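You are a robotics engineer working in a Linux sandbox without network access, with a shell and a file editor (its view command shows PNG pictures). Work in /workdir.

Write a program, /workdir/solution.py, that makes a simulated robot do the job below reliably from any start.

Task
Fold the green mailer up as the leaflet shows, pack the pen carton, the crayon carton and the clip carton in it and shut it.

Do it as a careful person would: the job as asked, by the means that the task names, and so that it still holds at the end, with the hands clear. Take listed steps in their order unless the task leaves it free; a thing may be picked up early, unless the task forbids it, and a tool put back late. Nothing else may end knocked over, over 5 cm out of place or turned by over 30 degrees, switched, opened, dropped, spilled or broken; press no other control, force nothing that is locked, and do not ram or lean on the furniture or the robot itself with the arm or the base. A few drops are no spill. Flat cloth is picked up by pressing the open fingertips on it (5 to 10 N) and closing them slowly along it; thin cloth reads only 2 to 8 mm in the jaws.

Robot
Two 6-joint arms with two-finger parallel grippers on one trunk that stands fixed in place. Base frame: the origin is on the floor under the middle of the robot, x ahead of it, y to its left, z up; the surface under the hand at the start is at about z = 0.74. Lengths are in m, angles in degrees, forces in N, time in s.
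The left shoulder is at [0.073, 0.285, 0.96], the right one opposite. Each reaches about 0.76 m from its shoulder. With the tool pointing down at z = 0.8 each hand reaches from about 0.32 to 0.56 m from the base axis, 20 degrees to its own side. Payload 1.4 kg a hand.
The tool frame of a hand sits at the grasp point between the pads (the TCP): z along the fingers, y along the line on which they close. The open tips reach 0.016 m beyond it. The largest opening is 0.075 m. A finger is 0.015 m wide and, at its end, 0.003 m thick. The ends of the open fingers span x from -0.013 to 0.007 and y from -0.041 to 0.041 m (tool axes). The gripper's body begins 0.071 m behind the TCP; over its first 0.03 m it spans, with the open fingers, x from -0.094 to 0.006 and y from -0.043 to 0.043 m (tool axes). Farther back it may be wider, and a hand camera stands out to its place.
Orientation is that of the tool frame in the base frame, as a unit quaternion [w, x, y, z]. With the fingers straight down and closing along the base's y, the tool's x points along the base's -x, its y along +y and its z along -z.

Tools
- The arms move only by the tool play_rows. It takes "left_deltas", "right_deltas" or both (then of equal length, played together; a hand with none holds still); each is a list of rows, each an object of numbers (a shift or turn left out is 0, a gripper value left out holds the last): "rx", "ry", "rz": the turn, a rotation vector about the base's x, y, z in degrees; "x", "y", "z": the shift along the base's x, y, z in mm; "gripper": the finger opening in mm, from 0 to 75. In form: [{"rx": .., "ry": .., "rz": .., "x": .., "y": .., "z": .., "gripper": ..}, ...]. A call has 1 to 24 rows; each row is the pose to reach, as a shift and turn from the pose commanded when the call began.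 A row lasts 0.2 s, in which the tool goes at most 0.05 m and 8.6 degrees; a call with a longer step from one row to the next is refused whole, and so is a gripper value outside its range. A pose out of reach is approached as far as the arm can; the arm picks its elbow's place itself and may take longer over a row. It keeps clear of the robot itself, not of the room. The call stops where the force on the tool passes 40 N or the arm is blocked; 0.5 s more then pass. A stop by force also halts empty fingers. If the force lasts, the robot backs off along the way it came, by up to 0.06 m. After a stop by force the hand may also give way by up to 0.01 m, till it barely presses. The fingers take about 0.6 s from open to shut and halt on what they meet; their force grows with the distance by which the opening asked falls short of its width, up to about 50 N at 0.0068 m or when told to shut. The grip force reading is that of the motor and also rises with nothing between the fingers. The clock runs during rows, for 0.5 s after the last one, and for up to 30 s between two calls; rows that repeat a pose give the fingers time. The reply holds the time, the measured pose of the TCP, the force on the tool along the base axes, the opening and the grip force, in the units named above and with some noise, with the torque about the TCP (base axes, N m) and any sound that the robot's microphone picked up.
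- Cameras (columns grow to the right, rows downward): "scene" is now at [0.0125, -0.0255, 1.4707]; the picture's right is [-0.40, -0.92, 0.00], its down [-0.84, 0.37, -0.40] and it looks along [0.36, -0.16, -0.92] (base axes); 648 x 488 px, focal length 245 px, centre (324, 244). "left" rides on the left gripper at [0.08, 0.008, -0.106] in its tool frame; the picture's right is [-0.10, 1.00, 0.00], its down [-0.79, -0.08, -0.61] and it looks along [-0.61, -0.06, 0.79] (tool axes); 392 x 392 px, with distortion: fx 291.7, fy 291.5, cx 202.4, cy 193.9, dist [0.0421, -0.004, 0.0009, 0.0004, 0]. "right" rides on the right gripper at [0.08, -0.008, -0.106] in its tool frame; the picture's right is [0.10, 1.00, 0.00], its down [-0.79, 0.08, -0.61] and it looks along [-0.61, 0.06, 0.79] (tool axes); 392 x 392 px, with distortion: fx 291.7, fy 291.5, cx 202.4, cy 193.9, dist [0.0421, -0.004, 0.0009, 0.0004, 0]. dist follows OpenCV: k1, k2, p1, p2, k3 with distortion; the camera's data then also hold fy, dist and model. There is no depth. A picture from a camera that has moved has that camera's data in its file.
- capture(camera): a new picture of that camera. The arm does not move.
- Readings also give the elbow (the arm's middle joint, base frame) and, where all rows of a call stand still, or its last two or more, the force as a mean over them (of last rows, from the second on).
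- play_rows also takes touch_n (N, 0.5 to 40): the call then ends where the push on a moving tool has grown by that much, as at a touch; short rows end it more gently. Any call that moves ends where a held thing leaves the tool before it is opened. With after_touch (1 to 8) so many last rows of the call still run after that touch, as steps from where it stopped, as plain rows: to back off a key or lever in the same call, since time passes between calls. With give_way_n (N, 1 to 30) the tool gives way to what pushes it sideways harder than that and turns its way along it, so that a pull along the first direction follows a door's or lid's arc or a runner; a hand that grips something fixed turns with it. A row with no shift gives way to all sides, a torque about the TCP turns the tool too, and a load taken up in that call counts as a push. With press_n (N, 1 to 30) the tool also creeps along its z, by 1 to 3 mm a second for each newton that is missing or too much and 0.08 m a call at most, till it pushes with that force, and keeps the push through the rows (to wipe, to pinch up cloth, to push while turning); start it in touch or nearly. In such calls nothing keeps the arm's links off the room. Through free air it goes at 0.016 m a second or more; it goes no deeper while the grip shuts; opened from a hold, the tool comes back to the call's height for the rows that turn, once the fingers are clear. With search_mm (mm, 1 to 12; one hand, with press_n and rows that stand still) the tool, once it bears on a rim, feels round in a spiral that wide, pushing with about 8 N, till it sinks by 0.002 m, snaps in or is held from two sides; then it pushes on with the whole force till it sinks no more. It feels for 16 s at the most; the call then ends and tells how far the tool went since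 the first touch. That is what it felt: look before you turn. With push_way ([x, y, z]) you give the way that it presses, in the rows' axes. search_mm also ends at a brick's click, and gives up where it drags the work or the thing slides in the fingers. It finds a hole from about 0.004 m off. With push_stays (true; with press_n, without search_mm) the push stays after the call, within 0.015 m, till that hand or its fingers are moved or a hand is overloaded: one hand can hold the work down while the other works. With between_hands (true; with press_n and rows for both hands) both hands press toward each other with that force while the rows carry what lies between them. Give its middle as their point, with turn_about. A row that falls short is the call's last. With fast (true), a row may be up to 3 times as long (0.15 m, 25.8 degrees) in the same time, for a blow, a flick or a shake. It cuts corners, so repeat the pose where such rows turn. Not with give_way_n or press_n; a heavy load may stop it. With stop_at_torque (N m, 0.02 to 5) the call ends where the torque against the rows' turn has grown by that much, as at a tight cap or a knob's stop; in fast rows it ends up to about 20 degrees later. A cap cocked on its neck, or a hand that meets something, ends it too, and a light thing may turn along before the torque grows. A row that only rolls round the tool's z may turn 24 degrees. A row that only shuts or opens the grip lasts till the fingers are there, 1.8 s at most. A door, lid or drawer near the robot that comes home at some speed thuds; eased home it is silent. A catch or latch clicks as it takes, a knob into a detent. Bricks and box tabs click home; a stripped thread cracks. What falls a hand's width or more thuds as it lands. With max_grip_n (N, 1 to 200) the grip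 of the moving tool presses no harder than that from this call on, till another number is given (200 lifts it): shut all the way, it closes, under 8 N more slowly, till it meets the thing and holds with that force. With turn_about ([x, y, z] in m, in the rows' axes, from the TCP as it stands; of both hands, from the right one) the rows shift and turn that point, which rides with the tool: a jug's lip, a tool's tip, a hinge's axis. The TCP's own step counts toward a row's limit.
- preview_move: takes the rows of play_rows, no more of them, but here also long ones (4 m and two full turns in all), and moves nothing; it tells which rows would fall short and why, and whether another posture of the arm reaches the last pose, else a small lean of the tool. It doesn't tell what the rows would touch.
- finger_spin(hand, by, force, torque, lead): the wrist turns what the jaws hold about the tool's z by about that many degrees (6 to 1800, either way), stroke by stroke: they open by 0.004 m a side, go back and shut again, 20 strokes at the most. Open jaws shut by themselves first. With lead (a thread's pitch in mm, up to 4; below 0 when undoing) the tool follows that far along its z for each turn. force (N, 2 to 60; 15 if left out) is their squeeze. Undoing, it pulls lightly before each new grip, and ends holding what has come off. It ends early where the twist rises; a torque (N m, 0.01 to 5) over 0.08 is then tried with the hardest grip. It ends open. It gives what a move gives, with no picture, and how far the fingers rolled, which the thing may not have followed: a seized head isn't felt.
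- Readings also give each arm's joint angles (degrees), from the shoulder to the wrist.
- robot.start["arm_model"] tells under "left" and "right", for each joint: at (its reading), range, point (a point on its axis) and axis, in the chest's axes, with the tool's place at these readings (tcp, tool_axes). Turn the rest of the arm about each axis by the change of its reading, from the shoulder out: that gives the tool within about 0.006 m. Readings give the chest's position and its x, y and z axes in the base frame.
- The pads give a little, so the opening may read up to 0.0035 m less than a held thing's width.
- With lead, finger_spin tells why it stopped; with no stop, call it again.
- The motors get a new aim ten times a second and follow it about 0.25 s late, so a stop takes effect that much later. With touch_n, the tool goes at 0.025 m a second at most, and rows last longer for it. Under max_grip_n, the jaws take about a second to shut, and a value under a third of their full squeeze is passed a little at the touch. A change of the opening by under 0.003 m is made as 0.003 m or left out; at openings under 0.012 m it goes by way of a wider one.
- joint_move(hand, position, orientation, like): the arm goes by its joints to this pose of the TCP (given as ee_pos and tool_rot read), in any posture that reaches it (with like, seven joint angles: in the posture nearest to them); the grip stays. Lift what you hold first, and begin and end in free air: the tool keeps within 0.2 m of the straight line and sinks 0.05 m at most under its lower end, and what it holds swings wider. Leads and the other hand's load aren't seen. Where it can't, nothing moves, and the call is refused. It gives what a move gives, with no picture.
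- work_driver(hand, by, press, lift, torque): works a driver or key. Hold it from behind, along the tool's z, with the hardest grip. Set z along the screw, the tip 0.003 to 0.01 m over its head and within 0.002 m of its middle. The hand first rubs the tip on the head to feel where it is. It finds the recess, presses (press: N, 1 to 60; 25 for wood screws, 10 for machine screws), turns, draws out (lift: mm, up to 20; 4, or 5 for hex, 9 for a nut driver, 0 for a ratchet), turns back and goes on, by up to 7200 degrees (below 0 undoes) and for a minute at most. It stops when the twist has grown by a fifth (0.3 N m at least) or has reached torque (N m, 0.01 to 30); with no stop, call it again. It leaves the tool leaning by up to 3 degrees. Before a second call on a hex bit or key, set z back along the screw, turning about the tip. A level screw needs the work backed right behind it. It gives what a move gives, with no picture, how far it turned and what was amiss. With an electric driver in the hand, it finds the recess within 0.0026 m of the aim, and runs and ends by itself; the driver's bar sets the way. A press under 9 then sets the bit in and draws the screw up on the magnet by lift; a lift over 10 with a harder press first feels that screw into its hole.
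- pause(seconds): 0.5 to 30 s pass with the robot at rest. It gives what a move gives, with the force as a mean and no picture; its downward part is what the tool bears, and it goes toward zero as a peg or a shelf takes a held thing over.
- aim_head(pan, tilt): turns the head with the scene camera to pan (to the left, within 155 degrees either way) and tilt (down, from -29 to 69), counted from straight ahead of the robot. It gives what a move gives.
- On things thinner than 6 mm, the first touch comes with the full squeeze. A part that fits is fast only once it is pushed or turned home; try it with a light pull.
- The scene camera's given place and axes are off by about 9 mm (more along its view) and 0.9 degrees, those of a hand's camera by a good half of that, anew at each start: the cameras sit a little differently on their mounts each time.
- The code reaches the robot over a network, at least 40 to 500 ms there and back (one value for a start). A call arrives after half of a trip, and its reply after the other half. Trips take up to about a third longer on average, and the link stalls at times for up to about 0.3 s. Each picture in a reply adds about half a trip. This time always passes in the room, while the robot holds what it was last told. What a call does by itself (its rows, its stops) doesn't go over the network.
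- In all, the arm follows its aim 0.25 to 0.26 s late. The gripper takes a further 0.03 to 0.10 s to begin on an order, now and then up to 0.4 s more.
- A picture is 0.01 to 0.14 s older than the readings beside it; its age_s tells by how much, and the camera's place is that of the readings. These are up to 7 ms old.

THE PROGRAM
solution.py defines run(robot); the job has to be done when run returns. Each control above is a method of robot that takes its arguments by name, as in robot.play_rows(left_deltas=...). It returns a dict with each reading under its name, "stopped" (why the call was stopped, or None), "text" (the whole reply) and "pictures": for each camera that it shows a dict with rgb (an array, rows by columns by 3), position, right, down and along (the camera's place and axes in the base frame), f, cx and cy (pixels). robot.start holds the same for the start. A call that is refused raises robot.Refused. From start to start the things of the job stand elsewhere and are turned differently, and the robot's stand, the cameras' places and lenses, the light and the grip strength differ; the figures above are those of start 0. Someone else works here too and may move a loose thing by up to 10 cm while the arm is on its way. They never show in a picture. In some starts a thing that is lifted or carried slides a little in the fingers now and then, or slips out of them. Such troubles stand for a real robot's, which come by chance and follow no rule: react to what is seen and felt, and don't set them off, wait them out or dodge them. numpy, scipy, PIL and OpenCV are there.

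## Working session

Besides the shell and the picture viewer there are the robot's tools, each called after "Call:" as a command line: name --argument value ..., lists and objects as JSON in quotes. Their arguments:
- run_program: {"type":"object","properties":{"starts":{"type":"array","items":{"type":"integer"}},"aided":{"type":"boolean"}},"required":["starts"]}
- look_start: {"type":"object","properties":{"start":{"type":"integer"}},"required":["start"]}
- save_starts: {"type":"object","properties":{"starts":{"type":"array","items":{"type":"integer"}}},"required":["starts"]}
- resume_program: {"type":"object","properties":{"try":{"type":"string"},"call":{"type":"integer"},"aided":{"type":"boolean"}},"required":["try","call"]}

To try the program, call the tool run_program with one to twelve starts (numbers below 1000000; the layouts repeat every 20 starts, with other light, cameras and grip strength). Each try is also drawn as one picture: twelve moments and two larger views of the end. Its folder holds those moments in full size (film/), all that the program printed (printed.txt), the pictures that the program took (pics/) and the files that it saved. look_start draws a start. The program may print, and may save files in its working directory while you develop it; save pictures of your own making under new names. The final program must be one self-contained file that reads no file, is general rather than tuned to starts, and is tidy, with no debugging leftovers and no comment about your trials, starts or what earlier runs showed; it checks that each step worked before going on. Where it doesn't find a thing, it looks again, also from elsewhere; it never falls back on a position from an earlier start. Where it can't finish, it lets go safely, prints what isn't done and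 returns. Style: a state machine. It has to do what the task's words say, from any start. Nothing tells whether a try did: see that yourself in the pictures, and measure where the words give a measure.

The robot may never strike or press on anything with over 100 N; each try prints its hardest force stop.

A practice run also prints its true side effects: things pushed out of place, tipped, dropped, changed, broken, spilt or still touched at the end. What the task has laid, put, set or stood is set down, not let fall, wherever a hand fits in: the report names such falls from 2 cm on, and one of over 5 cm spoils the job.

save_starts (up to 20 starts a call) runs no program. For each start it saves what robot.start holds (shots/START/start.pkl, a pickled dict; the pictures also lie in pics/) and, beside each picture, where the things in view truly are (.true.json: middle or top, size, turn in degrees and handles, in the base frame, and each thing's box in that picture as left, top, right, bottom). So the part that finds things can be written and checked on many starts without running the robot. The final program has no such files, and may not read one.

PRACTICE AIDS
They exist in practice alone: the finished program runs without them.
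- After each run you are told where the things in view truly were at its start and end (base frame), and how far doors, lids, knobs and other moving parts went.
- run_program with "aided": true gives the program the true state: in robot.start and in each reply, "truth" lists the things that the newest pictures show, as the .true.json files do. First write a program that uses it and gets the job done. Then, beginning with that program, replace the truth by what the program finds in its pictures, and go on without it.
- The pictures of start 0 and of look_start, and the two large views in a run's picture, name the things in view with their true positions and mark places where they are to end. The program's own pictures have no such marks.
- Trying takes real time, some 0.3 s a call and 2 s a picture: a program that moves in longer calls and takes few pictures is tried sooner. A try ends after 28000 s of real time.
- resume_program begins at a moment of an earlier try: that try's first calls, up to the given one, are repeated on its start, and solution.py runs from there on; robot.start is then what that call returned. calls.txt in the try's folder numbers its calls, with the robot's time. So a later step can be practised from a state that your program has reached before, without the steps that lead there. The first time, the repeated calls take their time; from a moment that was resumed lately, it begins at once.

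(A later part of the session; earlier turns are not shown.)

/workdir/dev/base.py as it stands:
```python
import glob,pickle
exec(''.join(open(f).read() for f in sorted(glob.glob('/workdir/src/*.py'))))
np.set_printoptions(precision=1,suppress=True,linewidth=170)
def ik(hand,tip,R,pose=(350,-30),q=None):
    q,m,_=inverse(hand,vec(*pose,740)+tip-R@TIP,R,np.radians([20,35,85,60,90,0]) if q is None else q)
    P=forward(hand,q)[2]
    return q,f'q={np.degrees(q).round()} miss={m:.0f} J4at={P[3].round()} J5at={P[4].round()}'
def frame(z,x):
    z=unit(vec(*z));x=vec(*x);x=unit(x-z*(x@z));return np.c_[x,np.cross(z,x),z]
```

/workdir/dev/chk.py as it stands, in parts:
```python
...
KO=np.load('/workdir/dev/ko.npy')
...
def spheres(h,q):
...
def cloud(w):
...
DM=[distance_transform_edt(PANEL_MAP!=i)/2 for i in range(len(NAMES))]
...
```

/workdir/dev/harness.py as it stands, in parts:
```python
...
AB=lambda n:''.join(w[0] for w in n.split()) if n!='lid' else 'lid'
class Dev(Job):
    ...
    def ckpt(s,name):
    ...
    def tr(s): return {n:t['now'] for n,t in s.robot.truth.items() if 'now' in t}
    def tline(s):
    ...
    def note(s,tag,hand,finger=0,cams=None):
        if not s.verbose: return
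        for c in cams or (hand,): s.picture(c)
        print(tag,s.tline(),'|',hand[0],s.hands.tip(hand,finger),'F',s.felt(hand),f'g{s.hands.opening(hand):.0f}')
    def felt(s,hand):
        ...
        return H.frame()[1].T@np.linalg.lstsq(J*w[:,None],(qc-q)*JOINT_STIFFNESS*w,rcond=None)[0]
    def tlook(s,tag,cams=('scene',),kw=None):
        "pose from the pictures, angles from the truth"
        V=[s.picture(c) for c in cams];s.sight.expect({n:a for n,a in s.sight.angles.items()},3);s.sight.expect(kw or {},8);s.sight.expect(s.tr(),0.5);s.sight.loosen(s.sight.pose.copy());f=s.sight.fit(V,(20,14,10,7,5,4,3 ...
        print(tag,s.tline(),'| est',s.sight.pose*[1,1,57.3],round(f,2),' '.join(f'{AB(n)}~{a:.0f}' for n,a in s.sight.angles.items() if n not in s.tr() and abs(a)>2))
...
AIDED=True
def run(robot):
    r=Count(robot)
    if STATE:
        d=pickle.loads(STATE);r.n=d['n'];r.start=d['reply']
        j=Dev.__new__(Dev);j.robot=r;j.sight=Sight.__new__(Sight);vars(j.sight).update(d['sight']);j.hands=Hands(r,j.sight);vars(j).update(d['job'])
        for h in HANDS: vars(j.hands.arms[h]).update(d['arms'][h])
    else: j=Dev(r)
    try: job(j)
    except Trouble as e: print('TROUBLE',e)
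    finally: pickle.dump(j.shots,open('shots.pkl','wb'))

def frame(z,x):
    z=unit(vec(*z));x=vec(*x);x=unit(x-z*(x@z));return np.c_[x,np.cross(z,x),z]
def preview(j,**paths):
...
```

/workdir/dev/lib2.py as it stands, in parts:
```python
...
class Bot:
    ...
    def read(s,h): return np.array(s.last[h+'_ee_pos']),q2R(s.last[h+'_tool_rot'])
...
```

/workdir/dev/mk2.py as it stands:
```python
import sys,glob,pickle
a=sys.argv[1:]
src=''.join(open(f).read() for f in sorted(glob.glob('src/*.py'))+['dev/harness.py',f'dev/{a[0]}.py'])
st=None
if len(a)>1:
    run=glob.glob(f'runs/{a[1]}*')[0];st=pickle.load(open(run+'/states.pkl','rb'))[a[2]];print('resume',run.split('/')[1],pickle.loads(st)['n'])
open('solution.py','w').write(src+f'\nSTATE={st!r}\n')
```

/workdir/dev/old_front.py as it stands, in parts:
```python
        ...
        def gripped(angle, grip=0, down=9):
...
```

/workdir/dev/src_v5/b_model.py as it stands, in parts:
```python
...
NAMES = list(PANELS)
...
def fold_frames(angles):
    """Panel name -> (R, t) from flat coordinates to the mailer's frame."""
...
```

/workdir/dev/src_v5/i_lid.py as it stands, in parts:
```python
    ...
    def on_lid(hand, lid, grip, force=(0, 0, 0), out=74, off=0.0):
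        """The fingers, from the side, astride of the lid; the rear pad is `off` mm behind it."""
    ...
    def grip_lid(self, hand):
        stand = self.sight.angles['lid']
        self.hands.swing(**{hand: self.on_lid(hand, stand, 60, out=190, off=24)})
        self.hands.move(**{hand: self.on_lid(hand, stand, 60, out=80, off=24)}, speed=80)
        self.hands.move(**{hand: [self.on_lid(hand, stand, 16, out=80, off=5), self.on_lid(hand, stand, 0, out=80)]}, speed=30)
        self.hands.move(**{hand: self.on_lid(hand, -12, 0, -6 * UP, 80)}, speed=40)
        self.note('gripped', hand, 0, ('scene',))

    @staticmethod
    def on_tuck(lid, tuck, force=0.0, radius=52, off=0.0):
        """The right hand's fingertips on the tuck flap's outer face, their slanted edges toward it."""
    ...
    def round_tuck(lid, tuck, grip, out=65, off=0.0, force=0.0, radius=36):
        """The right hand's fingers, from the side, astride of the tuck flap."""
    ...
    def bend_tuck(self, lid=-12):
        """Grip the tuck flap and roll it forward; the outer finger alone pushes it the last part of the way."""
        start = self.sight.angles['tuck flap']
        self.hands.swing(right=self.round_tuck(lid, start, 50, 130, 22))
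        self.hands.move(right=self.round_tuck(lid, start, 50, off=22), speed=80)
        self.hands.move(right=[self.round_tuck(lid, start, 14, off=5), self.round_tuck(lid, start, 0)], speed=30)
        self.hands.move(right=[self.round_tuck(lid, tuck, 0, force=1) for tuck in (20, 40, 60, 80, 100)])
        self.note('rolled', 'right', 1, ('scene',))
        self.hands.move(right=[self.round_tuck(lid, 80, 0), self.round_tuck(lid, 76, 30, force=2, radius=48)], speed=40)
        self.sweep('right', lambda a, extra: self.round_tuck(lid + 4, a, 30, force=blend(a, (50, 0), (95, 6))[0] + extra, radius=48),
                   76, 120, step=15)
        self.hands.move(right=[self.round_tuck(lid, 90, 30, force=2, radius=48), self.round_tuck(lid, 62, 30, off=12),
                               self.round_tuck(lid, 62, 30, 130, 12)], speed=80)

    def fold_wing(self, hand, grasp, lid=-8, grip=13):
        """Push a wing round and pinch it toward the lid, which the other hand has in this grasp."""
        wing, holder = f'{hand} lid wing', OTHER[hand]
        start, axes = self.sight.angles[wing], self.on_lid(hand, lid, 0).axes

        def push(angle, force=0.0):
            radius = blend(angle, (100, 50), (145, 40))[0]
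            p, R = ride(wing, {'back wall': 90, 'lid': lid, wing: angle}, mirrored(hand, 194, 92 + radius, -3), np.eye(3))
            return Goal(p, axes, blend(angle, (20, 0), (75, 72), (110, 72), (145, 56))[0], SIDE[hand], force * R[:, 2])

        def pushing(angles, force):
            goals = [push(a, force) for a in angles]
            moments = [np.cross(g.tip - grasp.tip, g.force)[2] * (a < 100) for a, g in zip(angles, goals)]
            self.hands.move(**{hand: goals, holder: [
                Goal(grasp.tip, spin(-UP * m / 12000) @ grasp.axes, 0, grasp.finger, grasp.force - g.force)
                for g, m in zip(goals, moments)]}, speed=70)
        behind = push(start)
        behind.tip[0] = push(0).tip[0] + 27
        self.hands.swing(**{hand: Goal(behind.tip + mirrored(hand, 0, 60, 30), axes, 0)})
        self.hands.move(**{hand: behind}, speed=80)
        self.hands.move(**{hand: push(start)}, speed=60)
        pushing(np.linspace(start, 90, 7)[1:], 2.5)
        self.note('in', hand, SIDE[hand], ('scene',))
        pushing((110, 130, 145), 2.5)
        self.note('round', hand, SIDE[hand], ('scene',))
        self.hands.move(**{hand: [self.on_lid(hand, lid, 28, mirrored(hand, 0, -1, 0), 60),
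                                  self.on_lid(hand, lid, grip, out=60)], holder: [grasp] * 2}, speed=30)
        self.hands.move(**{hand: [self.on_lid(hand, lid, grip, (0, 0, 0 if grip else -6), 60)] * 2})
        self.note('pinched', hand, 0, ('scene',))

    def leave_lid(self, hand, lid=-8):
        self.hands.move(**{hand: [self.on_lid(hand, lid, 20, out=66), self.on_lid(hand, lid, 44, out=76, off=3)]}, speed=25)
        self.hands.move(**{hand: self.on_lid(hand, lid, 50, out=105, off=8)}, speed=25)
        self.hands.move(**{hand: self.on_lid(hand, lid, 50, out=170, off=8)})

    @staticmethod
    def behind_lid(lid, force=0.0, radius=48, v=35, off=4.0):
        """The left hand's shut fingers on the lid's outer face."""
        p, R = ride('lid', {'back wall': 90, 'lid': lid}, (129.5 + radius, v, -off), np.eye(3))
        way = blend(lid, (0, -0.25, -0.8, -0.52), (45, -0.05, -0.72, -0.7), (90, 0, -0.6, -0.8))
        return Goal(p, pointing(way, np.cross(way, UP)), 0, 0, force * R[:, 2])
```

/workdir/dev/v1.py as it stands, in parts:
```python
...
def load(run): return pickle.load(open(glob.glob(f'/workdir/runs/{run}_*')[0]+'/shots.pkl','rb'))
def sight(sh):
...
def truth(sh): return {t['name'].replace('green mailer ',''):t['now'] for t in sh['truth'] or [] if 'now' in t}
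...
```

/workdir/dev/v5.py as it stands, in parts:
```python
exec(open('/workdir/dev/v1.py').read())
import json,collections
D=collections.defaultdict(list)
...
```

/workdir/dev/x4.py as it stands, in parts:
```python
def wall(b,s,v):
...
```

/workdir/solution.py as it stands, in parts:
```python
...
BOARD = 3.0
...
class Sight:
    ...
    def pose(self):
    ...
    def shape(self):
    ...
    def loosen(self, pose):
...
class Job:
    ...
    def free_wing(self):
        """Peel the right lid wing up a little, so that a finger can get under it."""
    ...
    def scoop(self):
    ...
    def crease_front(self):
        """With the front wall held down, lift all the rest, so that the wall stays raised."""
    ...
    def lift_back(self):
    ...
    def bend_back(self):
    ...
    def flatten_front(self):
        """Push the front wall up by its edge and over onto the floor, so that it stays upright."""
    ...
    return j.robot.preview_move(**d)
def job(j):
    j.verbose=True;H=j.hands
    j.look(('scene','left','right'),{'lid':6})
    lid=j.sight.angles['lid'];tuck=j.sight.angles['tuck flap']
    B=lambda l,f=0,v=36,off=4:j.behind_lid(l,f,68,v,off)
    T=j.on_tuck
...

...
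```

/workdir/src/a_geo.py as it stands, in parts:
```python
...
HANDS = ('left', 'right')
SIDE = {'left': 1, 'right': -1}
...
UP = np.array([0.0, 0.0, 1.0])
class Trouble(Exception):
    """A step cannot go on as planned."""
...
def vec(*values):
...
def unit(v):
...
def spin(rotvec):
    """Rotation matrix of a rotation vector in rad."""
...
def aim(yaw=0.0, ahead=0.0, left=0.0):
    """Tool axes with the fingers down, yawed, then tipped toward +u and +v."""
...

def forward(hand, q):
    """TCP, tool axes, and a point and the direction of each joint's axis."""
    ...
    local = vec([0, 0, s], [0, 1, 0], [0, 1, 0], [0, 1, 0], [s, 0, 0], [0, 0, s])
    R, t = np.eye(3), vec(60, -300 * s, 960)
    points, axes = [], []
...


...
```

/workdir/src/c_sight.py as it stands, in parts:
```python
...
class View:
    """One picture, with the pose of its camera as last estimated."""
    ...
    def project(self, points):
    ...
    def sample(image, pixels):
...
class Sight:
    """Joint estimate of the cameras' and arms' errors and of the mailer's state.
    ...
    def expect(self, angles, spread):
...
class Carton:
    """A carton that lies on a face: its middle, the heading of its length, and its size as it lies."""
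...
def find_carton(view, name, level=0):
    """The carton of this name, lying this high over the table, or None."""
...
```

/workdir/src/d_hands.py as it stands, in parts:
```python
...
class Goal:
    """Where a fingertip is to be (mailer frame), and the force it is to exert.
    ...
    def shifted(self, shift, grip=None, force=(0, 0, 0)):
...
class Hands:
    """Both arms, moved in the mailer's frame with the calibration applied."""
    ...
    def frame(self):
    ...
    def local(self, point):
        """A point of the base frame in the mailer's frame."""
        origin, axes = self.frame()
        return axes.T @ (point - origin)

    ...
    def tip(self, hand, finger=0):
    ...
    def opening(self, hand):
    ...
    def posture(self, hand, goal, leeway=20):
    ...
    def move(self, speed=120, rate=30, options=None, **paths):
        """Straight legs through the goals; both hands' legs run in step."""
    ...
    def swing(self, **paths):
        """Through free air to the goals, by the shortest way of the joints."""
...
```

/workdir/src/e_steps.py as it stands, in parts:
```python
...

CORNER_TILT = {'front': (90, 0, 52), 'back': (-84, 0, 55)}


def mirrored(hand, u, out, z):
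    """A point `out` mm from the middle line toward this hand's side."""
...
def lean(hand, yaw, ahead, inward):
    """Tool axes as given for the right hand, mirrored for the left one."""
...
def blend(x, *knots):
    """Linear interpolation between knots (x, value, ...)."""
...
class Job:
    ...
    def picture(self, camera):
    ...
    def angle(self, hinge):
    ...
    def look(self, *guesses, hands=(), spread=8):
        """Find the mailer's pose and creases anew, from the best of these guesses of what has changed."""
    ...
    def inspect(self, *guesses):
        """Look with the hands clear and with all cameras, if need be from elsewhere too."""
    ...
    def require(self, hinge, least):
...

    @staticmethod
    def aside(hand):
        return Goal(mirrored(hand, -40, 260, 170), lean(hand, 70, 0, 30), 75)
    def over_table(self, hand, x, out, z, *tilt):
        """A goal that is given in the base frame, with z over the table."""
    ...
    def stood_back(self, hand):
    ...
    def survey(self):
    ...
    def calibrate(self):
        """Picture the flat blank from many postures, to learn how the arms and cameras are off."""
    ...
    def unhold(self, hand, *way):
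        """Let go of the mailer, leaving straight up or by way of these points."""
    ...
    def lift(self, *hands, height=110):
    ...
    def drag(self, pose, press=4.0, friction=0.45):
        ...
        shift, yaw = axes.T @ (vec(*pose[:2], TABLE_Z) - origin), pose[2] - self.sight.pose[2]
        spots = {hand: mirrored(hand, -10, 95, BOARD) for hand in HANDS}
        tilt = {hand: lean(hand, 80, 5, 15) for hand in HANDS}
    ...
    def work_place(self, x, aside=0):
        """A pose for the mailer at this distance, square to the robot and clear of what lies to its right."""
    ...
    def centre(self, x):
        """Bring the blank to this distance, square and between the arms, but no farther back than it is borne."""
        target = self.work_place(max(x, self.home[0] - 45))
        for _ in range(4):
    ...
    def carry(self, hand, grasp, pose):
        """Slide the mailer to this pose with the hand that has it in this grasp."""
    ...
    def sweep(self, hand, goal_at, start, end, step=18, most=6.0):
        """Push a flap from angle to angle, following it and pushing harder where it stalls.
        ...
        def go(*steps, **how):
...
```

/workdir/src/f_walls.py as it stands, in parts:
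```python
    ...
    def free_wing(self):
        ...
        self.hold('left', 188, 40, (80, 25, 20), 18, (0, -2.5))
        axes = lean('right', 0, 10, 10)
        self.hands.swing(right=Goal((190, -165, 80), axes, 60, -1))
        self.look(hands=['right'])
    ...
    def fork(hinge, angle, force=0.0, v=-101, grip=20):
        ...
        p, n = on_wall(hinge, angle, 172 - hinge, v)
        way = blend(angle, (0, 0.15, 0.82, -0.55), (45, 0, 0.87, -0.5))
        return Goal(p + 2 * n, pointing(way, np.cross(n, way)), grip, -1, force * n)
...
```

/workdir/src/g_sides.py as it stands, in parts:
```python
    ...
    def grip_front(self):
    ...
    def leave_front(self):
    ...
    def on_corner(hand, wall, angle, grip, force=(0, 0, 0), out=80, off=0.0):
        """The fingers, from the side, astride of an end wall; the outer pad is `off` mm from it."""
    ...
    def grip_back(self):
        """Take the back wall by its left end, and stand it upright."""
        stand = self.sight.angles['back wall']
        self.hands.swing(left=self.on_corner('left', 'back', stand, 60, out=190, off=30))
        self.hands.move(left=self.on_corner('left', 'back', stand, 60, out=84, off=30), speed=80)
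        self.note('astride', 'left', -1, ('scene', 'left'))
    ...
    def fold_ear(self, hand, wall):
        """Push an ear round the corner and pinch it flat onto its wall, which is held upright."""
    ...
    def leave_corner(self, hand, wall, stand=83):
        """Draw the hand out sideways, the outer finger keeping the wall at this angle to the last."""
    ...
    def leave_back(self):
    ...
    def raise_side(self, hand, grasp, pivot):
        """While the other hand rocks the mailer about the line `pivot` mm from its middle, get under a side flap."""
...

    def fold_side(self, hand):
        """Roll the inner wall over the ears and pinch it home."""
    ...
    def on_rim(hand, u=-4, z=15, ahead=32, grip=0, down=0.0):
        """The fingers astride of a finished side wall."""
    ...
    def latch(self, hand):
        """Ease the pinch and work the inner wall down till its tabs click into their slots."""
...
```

```bash
cd /workdir; python3 - <<'E'
s=open('src/i_lid.py').read()
a=s.index("        self.hands.move(right=[self.round_tuck(lid, 80, 0)");b=s.index("    def fold_wing")
s=s[:a]+'''        self.hands.move(right=[self.round_tuck(lid, 56, 0), self.round_tuck(lid, 50, 30, off=12),
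                               self.round_tuck(lid, 50, 30, 130, 12)], speed=80)
        self.look({'tuck flap': 48}, {'tuck flap': 20})
        self.require('tuck flap', 35)

    def press_tuck(self, lid=-8):
        """Push the tuck flap down past square, so that it keeps a good bend."""
        start = self.angle('tuck flap')
        above = self.on_tuck(lid, start, off=25)
        self.hands.swing(right=above.shifted(vec(0, -125, 0)))
        self.hands.move(right=above)
        self.sweep('right', lambda a, extra: self.on_tuck(lid, a, blend(a, (start, 0), (95, 4.5))[0] + extra), start, 122)
        self.hands.move(right=[self.on_tuck(lid, 95, 2), self.on_tuck(lid, 66, off=25),
                               self.on_tuck(lid, 66, off=25).shifted(vec(-20, -140, 10))], speed=80)
        self.look({'tuck flap': 65}, {'tuck flap': start}, hands=['right'])
        self.require('tuck flap', 56)

'''+s[b:]
s=s.replace('''        self.hands.move(**{hand: self.on_lid(hand, -12, 0, -6 * UP, 80)}, speed=40)
        self.note('gripped', hand, 0, ('scene',))
''','''        if self.hands.opening(hand) < 1:
            raise Trouble('the lid is not between the fingers')
        self.carry(hand, self.on_lid(hand, -12, 0, out=80), (382, -35, 0))
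        self.hands.move(**{hand: self.on_lid(hand, -12, 0, -6 * UP, 80)}, speed=40)
        self.note('gripped', hand, 0, ('scene',))
        self.look({'lid': -9}, spread=3)
''')
s=s.replace('''self.on_lid(hand, lid, 50, out=170, off=8)})
''','''self.on_lid(hand, lid, 50, out=170, off=8)})

    def change_to_tuck(self, lid=-10):
        """The right hand takes the tuck flap, and the left one lets go of the lid; gives the new grasp."""
        tuck = self.angle('tuck flap')
        grasp = self.round_tuck(lid, tuck, 0).shifted(0, force=-4 * UP)
        self.hands.swing(right=self.round_tuck(lid, tuck, 44, 130, 20))
        self.hands.move(right=self.round_tuck(lid, tuck, 44, off=20), speed=80)
        self.hands.move(right=[self.round_tuck(lid, tuck, 14, off=5), grasp], speed=30)
        self.note('regrip', 'right', 1, ('scene',))
        if self.hands.opening('right') < 1:
            raise Trouble('the tuck flap is not between the fingers')
        self.hands.move(left=[self.on_lid('left', -12, 0, out=80), self.on_lid('left', -12, 36, out=80, off=15),
                              self.on_lid('left', -12, 36, out=185, off=15)], speed=80)
        self.look()
        return grasp

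    def tip_lid(self):
        """Draw the lid forward by the tuck flap, so that it stays leaning over the box, and let go."""
        tuck = self.angle('tuck flap')
        self.hands.move(right=[self.round_tuck(lid, bend, 0).shifted(0, force=(-pull, 0, -down)) for lid, bend, down, pull in (
            (-6, 74, 5, 0.5), (4, 80, 5, 1), (16, 72, 4, 1), (26, 62, 3, 0.5), (32, 56, 3, 0))], speed=40)
        self.note('tipped', 'right', 1, ('scene',))
        self.hands.move(right=[self.round_tuck(16, tuck, 0), self.round_tuck(16, tuck, 30, off=12),
                               self.round_tuck(16, tuck, 30, 140, 12)], speed=60)
''')
s+='''
    def tuck_in(self):
        """The left hand lowers the lid while the right one curls the tuck flap in behind the front wall."""
        lid, tuck = self.angle('lid'), self.angle('tuck flap')
        self.hands.swing(left=self.behind_lid(lid, v=170, off=30), right=self.on_tuck(lid, tuck, off=60))
        self.hands.move(left=self.behind_lid(lid, off=20), right=self.on_tuck(lid, tuck, off=15), speed=80)
        self.hands.move(left=self.behind_lid(lid, off=10), right=self.on_tuck(lid, tuck), speed=40)
        trim = np.zeros(3)
        for lid, tuck, push, curl in ((lid + 7, 78, 0, 1.4), (20, 92, 0, 2.8), (24, 104, 0, 3.6), (28, 110, 1, 4),
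                                      (36, 112, 2.5, 4.4), (44, 112, 3, 4.6), (52, 112, 3.2, 4.4), (61, 112, 3.4, 3.4)):
            goal = self.on_tuck(min(lid, 56), tuck, curl)
            self.hands.move(left=self.behind_lid(lid, push, off=4 if push else 12), right=goal.shifted(trim, force=goal.force), speed=60)
            self.look({'lid': lid - 2, 'tuck flap': tuck + 3}, spread=5)
            trim[0] = np.clip(trim[0] + 0.5 * (goal.tip - self.hands.tip('right'))[0], -15, 15)
        away = self.on_tuck(56, 112).shifted(vec(-25, 0, 5))
        self.hands.move(right=away, left=self.behind_lid(68, 3.4), speed=40)
        self.hands.move(right=away.shifted(vec(-10, -60, 60)))
        self.look({'lid': 66, 'tuck flap': 104})

    def press_lid(self):
        for lid, tuck in ((80, 96), (92, 88)):
            self.hands.move(left=self.behind_lid(lid, 5), speed=50)
            self.look({'lid': min(lid + 3, 91), 'tuck flap': tuck})
        self.hands.move(left=self.behind_lid(90, off=30), speed=30)
'''
s=s.replace("def behind_lid(lid, force=0.0, radius=48, v=35, off=4.0)","def behind_lid(lid, force=0.0, v=36, off=4.0)").replace("(129.5 + radius, v, -off)","(197.5, v, -off)")
open('src/i_lid.py','w').write(s)

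open('src/h_pack.py','w').write('''
    # -- the cartons

    def place_of(self, carton):
        """A carton's middle and its heading in degrees, in the mailer's frame."""
        return self.hands.local(carton.centre), np.degrees(carton.heading - self.sight.pose[2])

    def seek(self, name):
        """Find a carton with the scene camera, or else with the hands' cameras."""
        self.hands.swing(**{hand: self.stood_back(hand) for hand in HANDS})
        self.look()
        carton = find_carton(self.picture('scene'), name)
        for x, out, *tilt in ((330, 330, 0, 10, 0), (440, 330, 0, 15, 20), (380, 430, 0, 15, -15), (280, 280, 0, 0, 30)):
            if carton is None:
                self.hands.swing(**{hand: self.over_table(hand, x, out, 210, *tilt) for hand in HANDS})
                carton = find_carton(self.picture('left'), name) or find_carton(self.picture('right'), name)
        if carton is None:
            raise Trouble(f'the {name} carton is not to be seen')
        return carton

    def from_above(self, hand, tip, yaws, tilts, grip, room=True):
        """The first of these ways to reach down to a point that the arm can take, clear of the mailer."""
        away = unit((tip - self.hands.local(shoulder(hand))) * (1, 1, 0))
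        edges = self.hands.local(self.sight.shape().edges()[0])
        for tilt, inward in tilts:
            for yaw in yaws:
                goal = Goal(tip, aim(yaw, tilt * away[0], tilt * away[1] - SIDE[hand] * inward), grip)
                try:
                    elbow = min(self.hands.posture(hand, g, leeway=1)[2] for g in (goal, goal.shifted(100 * UP)))
                except Trouble:
                    continue
                in_the_way = (np.abs((edges - tip) @ goal.axes)[:, :2] < (105, 42 + grip / 2)).all(1).any()
                if elbow > np.radians(38) and not (room and in_the_way):
                    return goal
        return None

    def grasp_for(self, hand, carton):
        """The fingers astride of a carton's width, or None where they cannot get there."""
        middle, heading = self.place_of(carton)
        yaw = (heading - PACKING_YAW[hand] + 90) % 180 - 90 + PACKING_YAW[hand]
        return self.from_above(hand, middle * (1, 1, 0) + 4 * UP, (yaw, yaw + 180), ((0, 0), (4, 0), (8, 0)), 75)

    def draw_near(self, hand, carton):
        """Slide a carton, by a fingertip on it, to where it can be gripped."""
        middle, heading = self.place_of(carton)
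        foot = self.hands.local(shoulder(hand)) * (1, 1, 0) + middle[2] * UP
        end = mirrored(hand, middle[0], max(SIDE[hand] * middle[1], 285), middle[2])
        end = foot + unit(end - foot) * min(np.linalg.norm(end - foot), 470)
        along = spin(UP * np.radians(heading))[:, 0]
        lead = carton.size[0] / 2 - 25 if abs(along @ unit(end - middle)) > 0.8 else 0
        spot = middle + along * lead * np.sign(along @ (end - middle)) + carton.size[2] / 2 * UP
        down = self.from_above(hand, spot, (0, PACKING_YAW[hand], -PACKING_YAW[hand]),
                               [(tilt, inward) for inward in (0, 15, 30) for tilt in (0, 10, 20, 30, 40, 50)], 0)
        if down is None:
            raise Trouble('a carton lies out of reach')
        self.hands.swing(**{hand: down.shifted(100 * UP)})
        self.hands.move(**{hand: down.shifted(10 * UP)})
        self.hands.move(**{hand: [down, down.shifted(0, force=-3 * UP)]}, speed=25)
        self.hands.move(**{hand: down.shifted(end - middle, force=1.5 * unit(end - middle) - 3 * UP)}, speed=60)
        self.note('drawn', hand, 0, ('scene',))
        self.lift(hand)

    def look_down(self, hand, goal, name, level=0):
        """Find a carton with the camera of a hand that stands over it."""
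        self.hands.move(**{hand: goal.shifted(110 * UP + 20 * goal.axes[:, 0], 75)})
        return find_carton(self.picture(hand), name, level)

    def pick_up(self, hand, grasp, width):
        self.hands.move(**{hand: [grasp.shifted(60 * UP), grasp.shifted(20 * UP)]})
        self.hands.move(**{hand: grasp}, speed=30)
        self.hands.move(**{hand: [grasp.shifted(0, 0)] * 6}, options={'max_grip_n': 22})
        self.note('gripped', hand, 0, ('scene',))
        if abs(self.hands.opening(hand) - width + 1.5) > 6:
            raise Trouble('the carton is not between the fingers')
        self.hands.carrying = True

    def put_in(self, hand, grasp, level, width):
        """Carry the carton low to the mailer's side, then over the wall and down onto what lies there."""
        hang = np.clip(self.hands.tip(hand)[2], 2, 8)
        down = self.from_above(hand, vec(-2, 0, level + hang), [PACKING_YAW[hand]], ((0, 0), (4, 0), (8, 0)), 0, room=False)
        if down is None:
            raise Trouble('the mailer stands out of reach')
        beside = Goal(mirrored(hand, -25, 235, 32), down.axes, 0)
        self.hands.move(**{hand: [grasp.shifted(6 * UP, 0), grasp.shifted(28 * UP, 0)]}, speed=60)
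        self.hands.swing(**{hand: beside})
        self.hands.move(**{hand: [beside.shifted(70 * UP), Goal((-2, 0, 102), down.axes, 0)]}, speed=100)
        self.note('over', hand, 0, ('scene', hand))
        if abs(self.hands.opening(hand) - width + 1.5) > 6:
            raise Trouble('the carton has slipped out')
        self.hands.move(**{hand: down.shifted(14 * UP)}, speed=70)
        self.hands.carrying = False
        self.hands.move(**{hand: down.shifted(0, force=-2 * UP)}, speed=25)
        self.note('down', hand, 0, ('scene',))
        self.hands.move(**{hand: [down.shifted(0, width + 16)] * 4}, options={'max_grip_n': 200})
        self.hands.move(**{hand: [down.shifted(height * UP, width + 16) for height in (25, 90)]}, speed=70)
        return down

    def pack(self, name):
        """One attempt to get this carton onto the pile in the mailer."""
        carton = self.seek(name)
        hand = 'left' if self.place_of(carton)[0][1] > 0 else 'right'
        grasp = self.grasp_for(hand, carton)
        print('  carton', name, carton.centre, np.degrees(carton.heading), carton.size, grasp is None)  # DEV
        if grasp is None:
            return self.draw_near(hand, carton)
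        self.hands.swing(**{hand: grasp.shifted(110 * UP)})
        carton = self.look_down(hand, grasp, name)
        print('  close', carton and carton.centre, carton and np.degrees(carton.heading))  # DEV
        grasp = carton and self.grasp_for(hand, carton)
        if grasp is None:
            return None
        level = BOARD + sum(CARTONS[packed][2] for packed in self.packed)
        self.pick_up(hand, grasp, carton.size[1])
        down = self.put_in(hand, grasp, level, carton.size[1])
        carton = self.look_down(hand, Goal(4 * UP, down.axes, 75), name, level)
        print('  inside', carton and self.place_of(carton))  # DEV
        self.hands.move(**{hand: Goal(mirrored(hand, -25, 235, 120), down.axes, 75)})
        self.packed.append(name)
''')
s=open('src/a_geo.py').read()
s=s.replace('''def forward(hand, q):''','''def shoulder(hand):
    return vec(60, 300 * SIDE[hand], 960)


def forward(hand, q):''').replace("vec(60, -300 * s, 960)","shoulder(hand)")
open('src/a_geo.py','w').write(s)
s=open('src/d_hands.py').read()
s=s.replace('''        """A point of the base frame in the mailer's frame."""
        origin, axes = self.frame()
        return axes.T @ (point - origin)''','''        """Points of the base frame in the mailer's frame."""
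        origin, axes = self.frame()
        return (point - origin) @ axes''')
open('src/d_hands.py','w').write(s)
s=open('src/e_steps.py').read()
s=s.replace('''(-84, 0, 55)}
''','''(-84, 0, 55)}
PACKING_YAW = {'left': -90, 'right': 90}
''')
open('src/e_steps.py','w').write(s)

open('src/j_main.py','w').write('''
    # -- the states; each gives the name of the next

    def state_survey(self):
        self.survey()
        self.calibrate()
        self.inspect()
        return 'crease walls'

    def state_crease_walls(self):
        self.centre(355)
        self.free_wing()
        self.scoop()
        self.unhold('left')
        self.crease_front()
        self.lift_back()
        self.bend_back()
        self.require('front wall', 12)
        return 'front wall'

    def state_front_wall(self):
        self.centre(385)
        self.flatten_front()
        self.inspect()
        self.require('front wall', 75)
        return 'ears'

    def state_ears(self):
        self.grip_front()
        self.fold_ear('right', 'front')
        self.leave_front()
        self.look()
        self.fold_ear('left', 'front')
        self.leave_corner('left', 'front')
        self.look()
        self.grip_back()
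        self.leave_corner('right', 'front', 91)
        self.look({'back wall': 85, 'front wall': 87}, spread=4)
        self.fold_ear('right', 'back')
        self.leave_back()
        self.look()
        self.fold_ear('left', 'back')
        self.leave_corner('right', 'back')
        self.look(hands=['right'])
        return 'right side'

    def state_right_side(self):
        self.carry('left', self.on_corner('left', 'back', 76, 0), self.work_place(372))
        grasp = self.on_corner('left', 'back', 76, 0, -10 * UP)
        self.hands.move(left=grasp)
        self.look({'back wall': 82}, spread=4)
        self.raise_side('right', grasp, 252)
        self.hands.move(left=self.on_corner('left', 'back', 85, 0, -10 * UP))
        self.look_at_side('right', {'back wall': 89})
        self.fold_side('right')
        self.latch('right')
        self.look()
        self.leave_corner('left', 'back', 85)
        self.look()
        return 'left side'

    def state_left_side(self):
        grasp = self.on_rim('right', 0, 24, 32, 0, 8)
        self.carry('right', self.on_rim('right', 0, 24, 32), self.work_place(385, -45))
        self.hands.move(right=grasp)
        self.look()
        self.raise_side('left', grasp, 105)
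        self.look_at_side('left', {})
        self.fold_side('left')
        self.latch('left')
        self.look()
        self.sight.loosen((max(362, self.home[0] - 80), np.clip(self.home[1] - 25, -75, 35), 0))
        self.hands.move(**{hand: self.on_rim(hand, 0, 24, 32) for hand in HANDS}, speed=60, rate=15)
        self.look()
        self.hands.move(**{hand: [self.on_rim(hand, 0, 24, 32, 30), self.on_rim(hand, -50, 100, 32, 30)] for hand in HANDS}, speed=60)
        self.inspect()
        return 'pack'

    def state_pack(self):
        for name in CARTONS:
            if name not in self.packed:
                self.pack(name)
                return 'pack'
        self.inspect()
        return 'flaps'

    def state_flaps(self):
        self.grip_lid('left')
        self.bend_tuck()
        self.press_tuck()
        self.fold_wing('right', self.on_lid('left', -12, 0, -6 * UP, 80))
        self.leave_lid('right')
        self.look({'right lid wing': 92}, {'right lid wing': 55}, {'right lid wing': 20}, hands=['right'])
        self.require('right lid wing', 83)
        self.fold_wing('left', self.change_to_tuck())
        self.leave_lid('left')
        self.hands.swing(left=self.aside('left'))
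        self.look({'left lid wing': 92}, {'left lid wing': 55}, {'left lid wing': 10}, hands=['left'])
        self.require('left lid wing', 83)
        self.tip_lid()
        self.inspect({'lid': 6}, {'lid': -10})
        return 'shut'

    def state_shut(self):
        self.tuck_in()
        self.press_lid()
        self.inspect({'lid': 91}, {'lid': 70}, {'lid': 45, 'tuck flap': 66})
        self.require('lid', 85)
        return 'done'

    def run(self, state='survey'):
        for _ in range(30):
            print('##', state, self.robot.n)  # DEV
            self.ckpt(state)
            if state == 'done':
                return
            state = getattr(self, 'state_' + state.replace(' ', '_'))()
''')
s=open('src/g_sides.py').read()
s=s.replace('''    def fold_side(self, hand):''','''    def look_at_side(self, hand, guess):
        self.look(*({f'{hand} outer wall': outer, f'{hand} wall top': 7, f'{hand} inner wall': 6, **guess} for outer in (90, 0)), spread=5)
        self.require(f'{hand} outer wall', 75)

    def fold_side(self, hand):''')
open('src/g_sides.py','w').write(s)

s=open('dev/harness.py').read()
a=s.index("    def tlook");b=s.index("def run(robot)")
s=s[:a]+'''    def look(s,*guesses,**kw):
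        import sys
        f=Job.look(s,*guesses,**kw);T=s.tr();E=s.sight.angles;b=s.robot.truth.get('green mailer')
        o=' '.join(f'{AB(n)}={T[n]:.0f}'+(f'~{E[n]:.0f}' if abs(T[n]-E[n])>3.5 else '') for n in sorted(T) if abs(T[n]-E[n])>3.5 or abs(T[n]-s.seen.get(n,0))>2.5)
        s.seen=dict(s.seen,**{n:a for n,a in T.items() if abs(a-s.seen.get(n,0))>2.5});P=s.sight.pose*[1,1,57.3]
        d=P-(b['centre'][0]*1000,b['centre'][1]*1000,b['yaw']+90) if b else P*0
        print(f'  L {sys._getframe(1).f_code.co_name}',o,f'@{P[0]:.0f},{P[1]:.0f},{P[2]:.0f} d{d[0]:.0f},{d[1]:.0f},{d[2]:.0f} {f:.2f}'+(f" tilt{b['tilt']}" if b and b['tilt'] else ''))
        return f
    seen={}
'''+s[b:]
s=s.replace('''        print(tag,s.tline(),'|',hand[0],s.hands.tip(hand,finger),'F',s.felt(hand),f'g{s.hands.opening(hand):.0f}')''','''        T=s.tr();o=' '.join(f'{AB(n)}={a:.0f}' for n,a in sorted(T.items()) if abs(a-s.seen.get(n,0))>2.5);b=s.robot.truth.get('green mailer')
        s.seen=dict(s.seen,**{n:a for n,a in T.items() if abs(a-s.seen.get(n,0))>2.5})
        print('   ',tag,o,f"@{b['centre'][0]*1000:.0f},{b['centre'][1]*1000:.0f},{b['yaw']+90:.0f}"+(f" tilt{b['tilt']}" if b['tilt'] else '') if b else '','|',hand[0],s.hands.tip(hand,finger).round().astype(int),'F',s.felt(hand).round().astype(int),f'g{s.hands.opening(hand):.0f}')''')
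s=s.replace("    except Trouble as e: print('TROUBLE',e)\n","""    except Trouble as e:
        import traceback;print('TROUBLE',e,[f.name for f in traceback.extract_tb(e.__traceback__)][3:])
        for c in ('scene','left','right'): j.picture(c)
        print(j.tline())
""")
s=s[:s.index("def frame(z,x)")]
open('dev/harness.py','w').write(s)
open('dev/full.py','w').write("def job(j):\n    j.run()\n")
E
python3 dev/mk2.py full; python3 -c "exec(open('solution.py').read())"
```

```text
(no output)
```

```bash
cd /workdir; cat > dev/stub.py <<'E'
exec(open('/workdir/dev/chk.py').read())
import sys,json,traceback
def where(): return '>'.join(f.name for f in traceback.extract_stack()[2:] if f.name not in('run','<module>','play','send','where','move','swing','report','sim','scan'))[-50:]
class FH(Hands):
    def __init__(s,robot,sight):
        Hands.__init__(s,robot,sight);s.q={h:a.q for h,a in s.arms.items()};s.g={h:75 for h in HANDS};s.msgs={};s.rows=0
    def joints(s): return dict(s.q)
    def tool(s,hand,planned=False): return Hands.tool(s,hand,True)
    def opening(s,hand): return s.fake.get(hand,max(s.arms[hand].grip,4.5))
    fake={}
    def press(s,*a): pass
    def ease(s,h): pass
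    def resync(s,h): pass
    def report(s,k,v):
        k=(where(),k);s.msgs[k]=min(v,s.msgs.get(k,1e9))
    def play(s,rows,options=None):
        free=traceback.extract_stack()[-2].name=='swing';n=len(next(iter(rows.values())));s.rows+=n;s.sounds.append('click')
        o,A=s.frame();fr=fold_frames(s.sight.angles)
        for i in range(n):
            for h in rows: s.q[h],s.g[h]=rows[h][i]
            sp={h:spheres(h,s.q[h]) for h in HANDS}
            gap=(np.linalg.norm(sp['left'][:,None]-sp['right'],axis=-1)-KO[:,4][:,None]-KO[:,4]).min()
            if gap<8: s.report('gap',gap)
            for h in rows:
                q=s.q[h];body=(np.maximum(sp[h][:,0]-163,sp[h][:,2]-842)-KO[:,4]).min()
                if body<8: s.report(h[0]+' robot',body)
                if np.degrees(q[2])<30: s.report(h[0]+' J3',np.degrees(q[2]))
                if free:
                    C,T=cloud(s.g[h]);p,R=forward(h,q)[:2];X=(p+C@R.T-o)@A
                    if X[:,2].min()<22: s.report(h[0]+' low',X[:,2].min())
                    for k,nm in enumerate(NAMES):
                        L=(X-fr[nm][1])@fr[nm][0];c=np.clip(np.round(L[:,:2]*2+700),0,1399).astype(int)
                        d=np.hypot(DM[k][c[:,1],c[:,0]],np.maximum(np.abs(L[:,2]-1.5)-1.5,0))
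                        if d.min()<8: s.report(f'{h[0]} {T[d.argmin()]}>{AB(nm)}',d.min())
class FJ(Job):
    def __init__(s,start,things):
        s.robot=s;s.start=start;s.n=0;s.sight=Sight(start);s.hands=FH(s,s.sight);Job_init(s);s.T=things
    def aim_head(s,**k): pass
    def note(s,*a): pass
    def ckpt(s,*a): pass
    def picture(s,c): return c
    def look(s,*g,**k):
        s.sight.expect(s.locked,1);s.sight.expect(g[0] if g else {},1);return 1
    def survey(s):
        t=s.T['green mailer'];s.sight.loosen((t['centre'][0]*1000,t['centre'][1]*1000,np.radians(t['yaw']+90)));s.home=s.sight.pose.copy()
        s.hands.swing(**{hand: s.over_table(hand, 270, 400, 200, 70, 0, 15) for hand in HANDS})
        s.sight.fit_fingertips=lambda *a:1;s.sight.fit=lambda *a:1
        s.C={n:Carton(vec(*s.T[n+' carton']['centre'])*1000,np.radians(s.T[n+' carton']['yaw']),CARTONS[n]) for n in CARTONS}
        if len(sys.argv)>2: s.C['pen'].centre[:2]+=eval(sys.argv[2])
    def draw_near(s,hand,c):
        Job.draw_near(s,hand,c);o,A=s.hands.frame();c.centre[:2]=(o+A@s.hands.tip(hand))[:2]
    def pick_up(s,hand,grasp,width):
        s.hands.fake={hand:width};Job.pick_up(s,hand,grasp,width)
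    def pack(s,n):
        Job.pack(s,n);s.hands.fake={}
def Job_init(s):
    import inspect
    s.home,s.locked,s.packed=None,{},[];s.tries=__import__('collections').Counter()
_print=print
def sim(k):
    global find_carton,print
    things={}
    for f in glob.glob(f'/workdir/shots/{k}/pics/*.true.json'):
        for t in json.load(open(f))['things']: things[t['name']]=t
    j=FJ(pickle.load(open(f'/workdir/shots/{k}/start.pkl','rb')),things);log=[]
    find_carton=lambda v,n,level=0:j.C[n]
    print=lambda *a:log.append(' '.join(map(str,a)))
    try: j.run()
    except Trouble as e: _print('TROUBLE',e,[f.name for f in traceback.extract_tb(e.__traceback__)][2:])
    print=_print
    print('==',k,'rows',j.hands.rows,'drawn',sum(l.endswith('True') for l in log),[l for l in log if 'rouble' in l or 'not done' in l.lower()][:3])
    w={}
    for (a,b),v in j.hands.msgs.items(): w.setdefault(a,[]).append(f'{b}:{v:.0f}')
    for a,b in w.items():
        if (a,str(b)) not in SEEN: print('  ',a,' '.join(b))
        SEEN.add((a,str(b)))
SEEN=set()
for k in eval(sys.argv[1]): sim(k)
E
time python3 dev/stub.py "[8]"
```

```text
== 8 rows 2044 drawn 1 []
   state_crease_walls>lift_back gap:5
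   state_front_wall>flatten_front gap:7
   state_ears>grip_back l low:18
   state_ears>fold_ear r tip+1>rlw:5 r tip-1>rlw:7
   state_flaps l tip-1>llw:5
real	0m7.672s
user	0m7.412s
sys	0m0.394s
```

```bash
cd /workdir; python3 - <<'E'
s=open('src/g_sides.py').read()
s=s.replace('''        self.hands.swing(left=self.on_corner('left', 'back', stand, 60, out=190, off=30))
''','''        outside = self.on_corner('left', 'back', stand, 60, out=190, off=30)
        self.hands.swing(left=[outside.shifted(vec(-20, 20, 70)), outside])
''')
open('src/g_sides.py','w').write(s)
E
(python3 dev/stub.py "range(0,10)" > /tmp/a.txt 2>&1 &  python3 dev/stub.py "range(10,20)" > /tmp/b.txt 2>&1; wait); cat /tmp/a.txt /tmp/b.txt | cut -c1-200
```

```text
== 0 rows 2102 drawn 1 []
   state_crease_walls>centre>drag l robot:-19
   state_crease_walls>lift_back gap:5
   state_front_wall>flatten_front gap:7
   state_ears>grip_back l low:18
   state_ears>fold_ear r tip+1>rlw:5 r tip-1>rlw:7
   state_flaps l tip-1>llw:5
== 1 rows 2001 drawn 0 []
   state_pack>pack>pack>put_in l body>llw:1
== 2 rows 1993 drawn 0 []
   state_crease_walls>free_wing>peel>go r J3:13
   state_crease_walls>free_wing r J3:13
   state_crease_walls>lift_back gap:1
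   state_ears>fold_ear r tip+1>rlw:4 r tip-1>rlw:5
   state_pack>pack>pack>put_in l body>llw:0
== 3 rows 1990 drawn 0 []
   state_crease_walls>free_wing>peel>go r J3:26
   state_crease_walls>free_wing r J3:26
   state_crease_walls>lift_back gap:3
   state_front_wall>flatten_front gap:6
   state_ears>fold_ear r tip+1>rlw:4 r tip-1>rlw:6
   state_pack>pack>pack>put_in l cam>llw:5 l body>llw:0
== 4 rows 2037 drawn 0 []
   state_front_wall>flatten_front gap:8
   state_pack>pack>pack>put_in l cam>llw:1 l body>llw:2
== 5 rows 2002 drawn 0 []
   state_pack>pack>pack>put_in l body>llw:0 l f-1>llw:0 l f+1>llw:0
== 6 rows 2005 drawn 0 []
   state_pack>pack>pack>put_in l body>llw:0 l f+1>llw:0
== 7 rows 1999 drawn 0 []
   state_pack>pack>pack>put_in l body>llw:2
== 8 rows 2046 drawn 1 []
== 9 rows 2084 drawn 2 []
   state_crease_walls>free_wing>peel>go r J3:12
   state_crease_walls>scoop r J3:15
   state_crease_walls>lift_back gap:6
== 10 rows 1990 drawn 0 []
   state_crease_walls>lift_back gap:5
   state_front_wall>flatten_front gap:7
   state_ears>grip_back l low:18
   state_ears>fold_ear r tip+1>rlw:5 r tip-1>rlw:7
   state_flaps l tip-1>llw:5
== 11 rows 1992 drawn 0 []
   state_ears>fold_ear r tip+1>rlw:4 r tip-1>rlw:7
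   state_pack>pack>pack>put_in l body>llw:0
== 12 rows 1998 drawn 0 []
== 13 rows 1982 drawn 0 []
   state_crease_walls>lift_back gap:3
   state_front_wall>flatten_front gap:6
   state_ears>fold_ear r tip+1>rlw:4 r tip-1>rlw:6
== 14 rows 2002 drawn 0 []
   state_pack>pack>pack>put_in l body>llw:1
== 15 rows 1991 drawn 0 []
== 16 rows 1989 drawn 0 []
   state_crease_walls>centre>drag r robot:-10
== 17 rows 2064 drawn 0 []
   state_pack>pack>pack>put_in l cam>llw:0 l body>llw:0
== 18 rows 2058 drawn 1 []
   state_pack>pack>pack>put_in l body>llw:4
== 19 rows 2053 drawn 1 []
```

```bash
cd /workdir; cat > dev/v6.py <<'E'
exec(open('/workdir/dev/v1.py').read())
P=np.load('/workdir/dev/true_poses.npy')
for s in range(20):
    st=pickle.load(open(f'/workdir/shots/{s}/start.pkl','rb'));v=View('scene',st['pictures']['scene']);o=[]
    for y in (P[s][1]*(1000 if abs(P[s][0])<2 else 1)+d for d in (-200,200)):
        xs=np.arange(60,400.);l=v.sample(v.light,v.project(np.c_[xs,xs*0+y,xs*0+740]));d=l[6:]-l[:-6];k=np.flatnonzero(d>.6*d.max())[0];k+=d[k:k+10].argmax();o.append(xs[k+3])
    print(s,P[s][0].round(3),o,end=' | ')
E
python3 dev/v6.py
```

```text
0 0.251 [np.float64(193.0), np.float64(264.0)] | 1 0.28 [np.float64(198.0), np.float64(198.0)] | 2 0.311 [np.float64(191.0), np.float64(193.0)] | 3 0.359 [np.float64(236.0), np.float64(232.0)] | 4 0.368 [np.float64(229.0), np.float64(219.0)] | 5 0.351 [np.float64(198.0), np.float64(195.0)] | 6 0.314 [np.float64(273.0), np.float64(174.0)] | 7 0.343 [np.float64(199.0), np.float64(238.0)] | 8 0.373 [np.float64(233.0), np.float64(234.0)] | 9 0.443 [np.float64(302.0), np.float64(299.0)] | 10 0.284 [np.float64(194.0), np.float64(193.0)] | 11 0.285 [np.float64(187.0), np.float64(184.0)] | 12 0.339 [np.float64(187.0), np.float64(184.0)]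 | 13 0.344 [np.float64(184.0), np.float64(191.0)] | 14 0.297 [np.float64(294.0), np.float64(185.0)] | 15 0.338 [np.float64(189.0), np.float64(189.0)] | 16 0.274 [np.float64(294.0), np.float64(216.0)] | 17 0.393 [np.float64(231.0), np.float64(228.0)] | 18 0.39 [np.float64(182.0), np.float64(287.0)] | 19 0.271 [np.float64(188.0), np.float64(195.0)] | 
```

```bash
cd /workdir; python3 - <<'E'
s=open('src/e_steps.py').read()
s=s.replace("max(x, self.home[0] - 45)","max(x, self.home[0] - 30)")
s=s.replace("spots = {hand: mirrored(hand, -10, 95, BOARD) for hand in HANDS}","spots = {hand: mirrored(hand, np.clip(300 - origin[0], -10, 45), 95, BOARD) for hand in HANDS}")
open('src/e_steps.py','w').write(s)
s=open('src/f_walls.py').read()
s=s.replace('''        axes = lean('right', 0, 10, 10)
''','''        reach = np.linalg.norm((self.hands.local(shoulder('right')) - (194, -160, 0))[:2])
        axes = lean('right', 0, 10 + max(reach - 505, 0) / 4, 10)
''')
s=s.replace('''    @staticmethod
    def fork(hinge,''','''    def fork(self, hinge,''')
s=s.replace("way = blend(angle, (0, 0.15, 0.82, -0.55), (45, 0, 0.87, -0.5))","way = blend(angle, (0, 0.15 + max(self.sight.pose[0] - 365, 0) / 200, 0.82, -0.55), (45, 0, 0.87, -0.5))")
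open('src/f_walls.py','w').write(s)
s=open('src/h_pack.py').read()
s=s.replace('''        self.hands.swing(**{hand: beside})
''','''        outward = mirrored(hand, 0, max(300 - abs(grasp.tip[1]), 0), 28)
        self.hands.swing(**{hand: [grasp.shifted(outward, 0), beside.shifted(mirrored(hand, 0, 60, 0)), beside]})
''')
open('src/h_pack.py','w').write(s)
E
(python3 dev/stub.py "[0,2,3,5,9]" > /tmp/a.txt 2>&1 &  python3 dev/stub.py "[16,17,18,19]" "(0,-90)" > /tmp/b.txt 2>&1; wait); cat /tmp/a.txt /tmp/b.txt | cut -c1-200; python3 dev/mk2.py full
```

```text
== 0 rows 2111 drawn 1 []
   state_crease_walls>lift_back gap:5
   state_front_wall>flatten_front gap:7
   state_ears>grip_back l low:18
   state_ears>fold_ear r tip+1>rlw:5 r tip-1>rlw:7
   state_flaps l tip-1>llw:5
== 2 rows 2000 drawn 0 []
   state_crease_walls>lift_back gap:1
   state_ears>fold_ear r tip+1>rlw:4 r tip-1>rlw:5
== 3 rows 1997 drawn 0 []
   state_crease_walls>lift_back gap:3
   state_front_wall>flatten_front gap:6
   state_ears>fold_ear r tip+1>rlw:4 r tip-1>rlw:6
== 5 rows 2010 drawn 0 []
== 9 rows 2098 drawn 2 []
   state_crease_walls>lift_back gap:6
== 16 rows 2046 drawn 1 []
   state_crease_walls>lift_back gap:3
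   state_front_wall>flatten_front gap:6
   state_ears>grip_back l low:18
   state_ears>fold_ear r tip+1>rlw:4 r tip-1>rlw:6
   state_flaps l tip-1>llw:5
== 17 rows 2101 drawn 1 []
   state_crease_walls>lift_back gap:5
   state_front_wall>flatten_front gap:7
   state_ears>fold_ear r tip+1>rlw:5 r tip-1>rlw:7
== 18 rows 2098 drawn 1 []
== 19 rows 2067 drawn 1 []
   state_pack>pack>pack>draw_near>draw_near l f-1>llw:6
```

```bash
cd /workdir; python3 - <<'E'
s=open('src/g_sides.py').read()
s=s.replace("left=[outside.shifted(vec(-20, 20, 70)), outside]","left=[self.aside('left'), outside.shifted(vec(-20, 20, 70)), outside]")
open('src/g_sides.py','w').write(s)
E
python3 dev/mk2.py full
```

```text
(no output)
```

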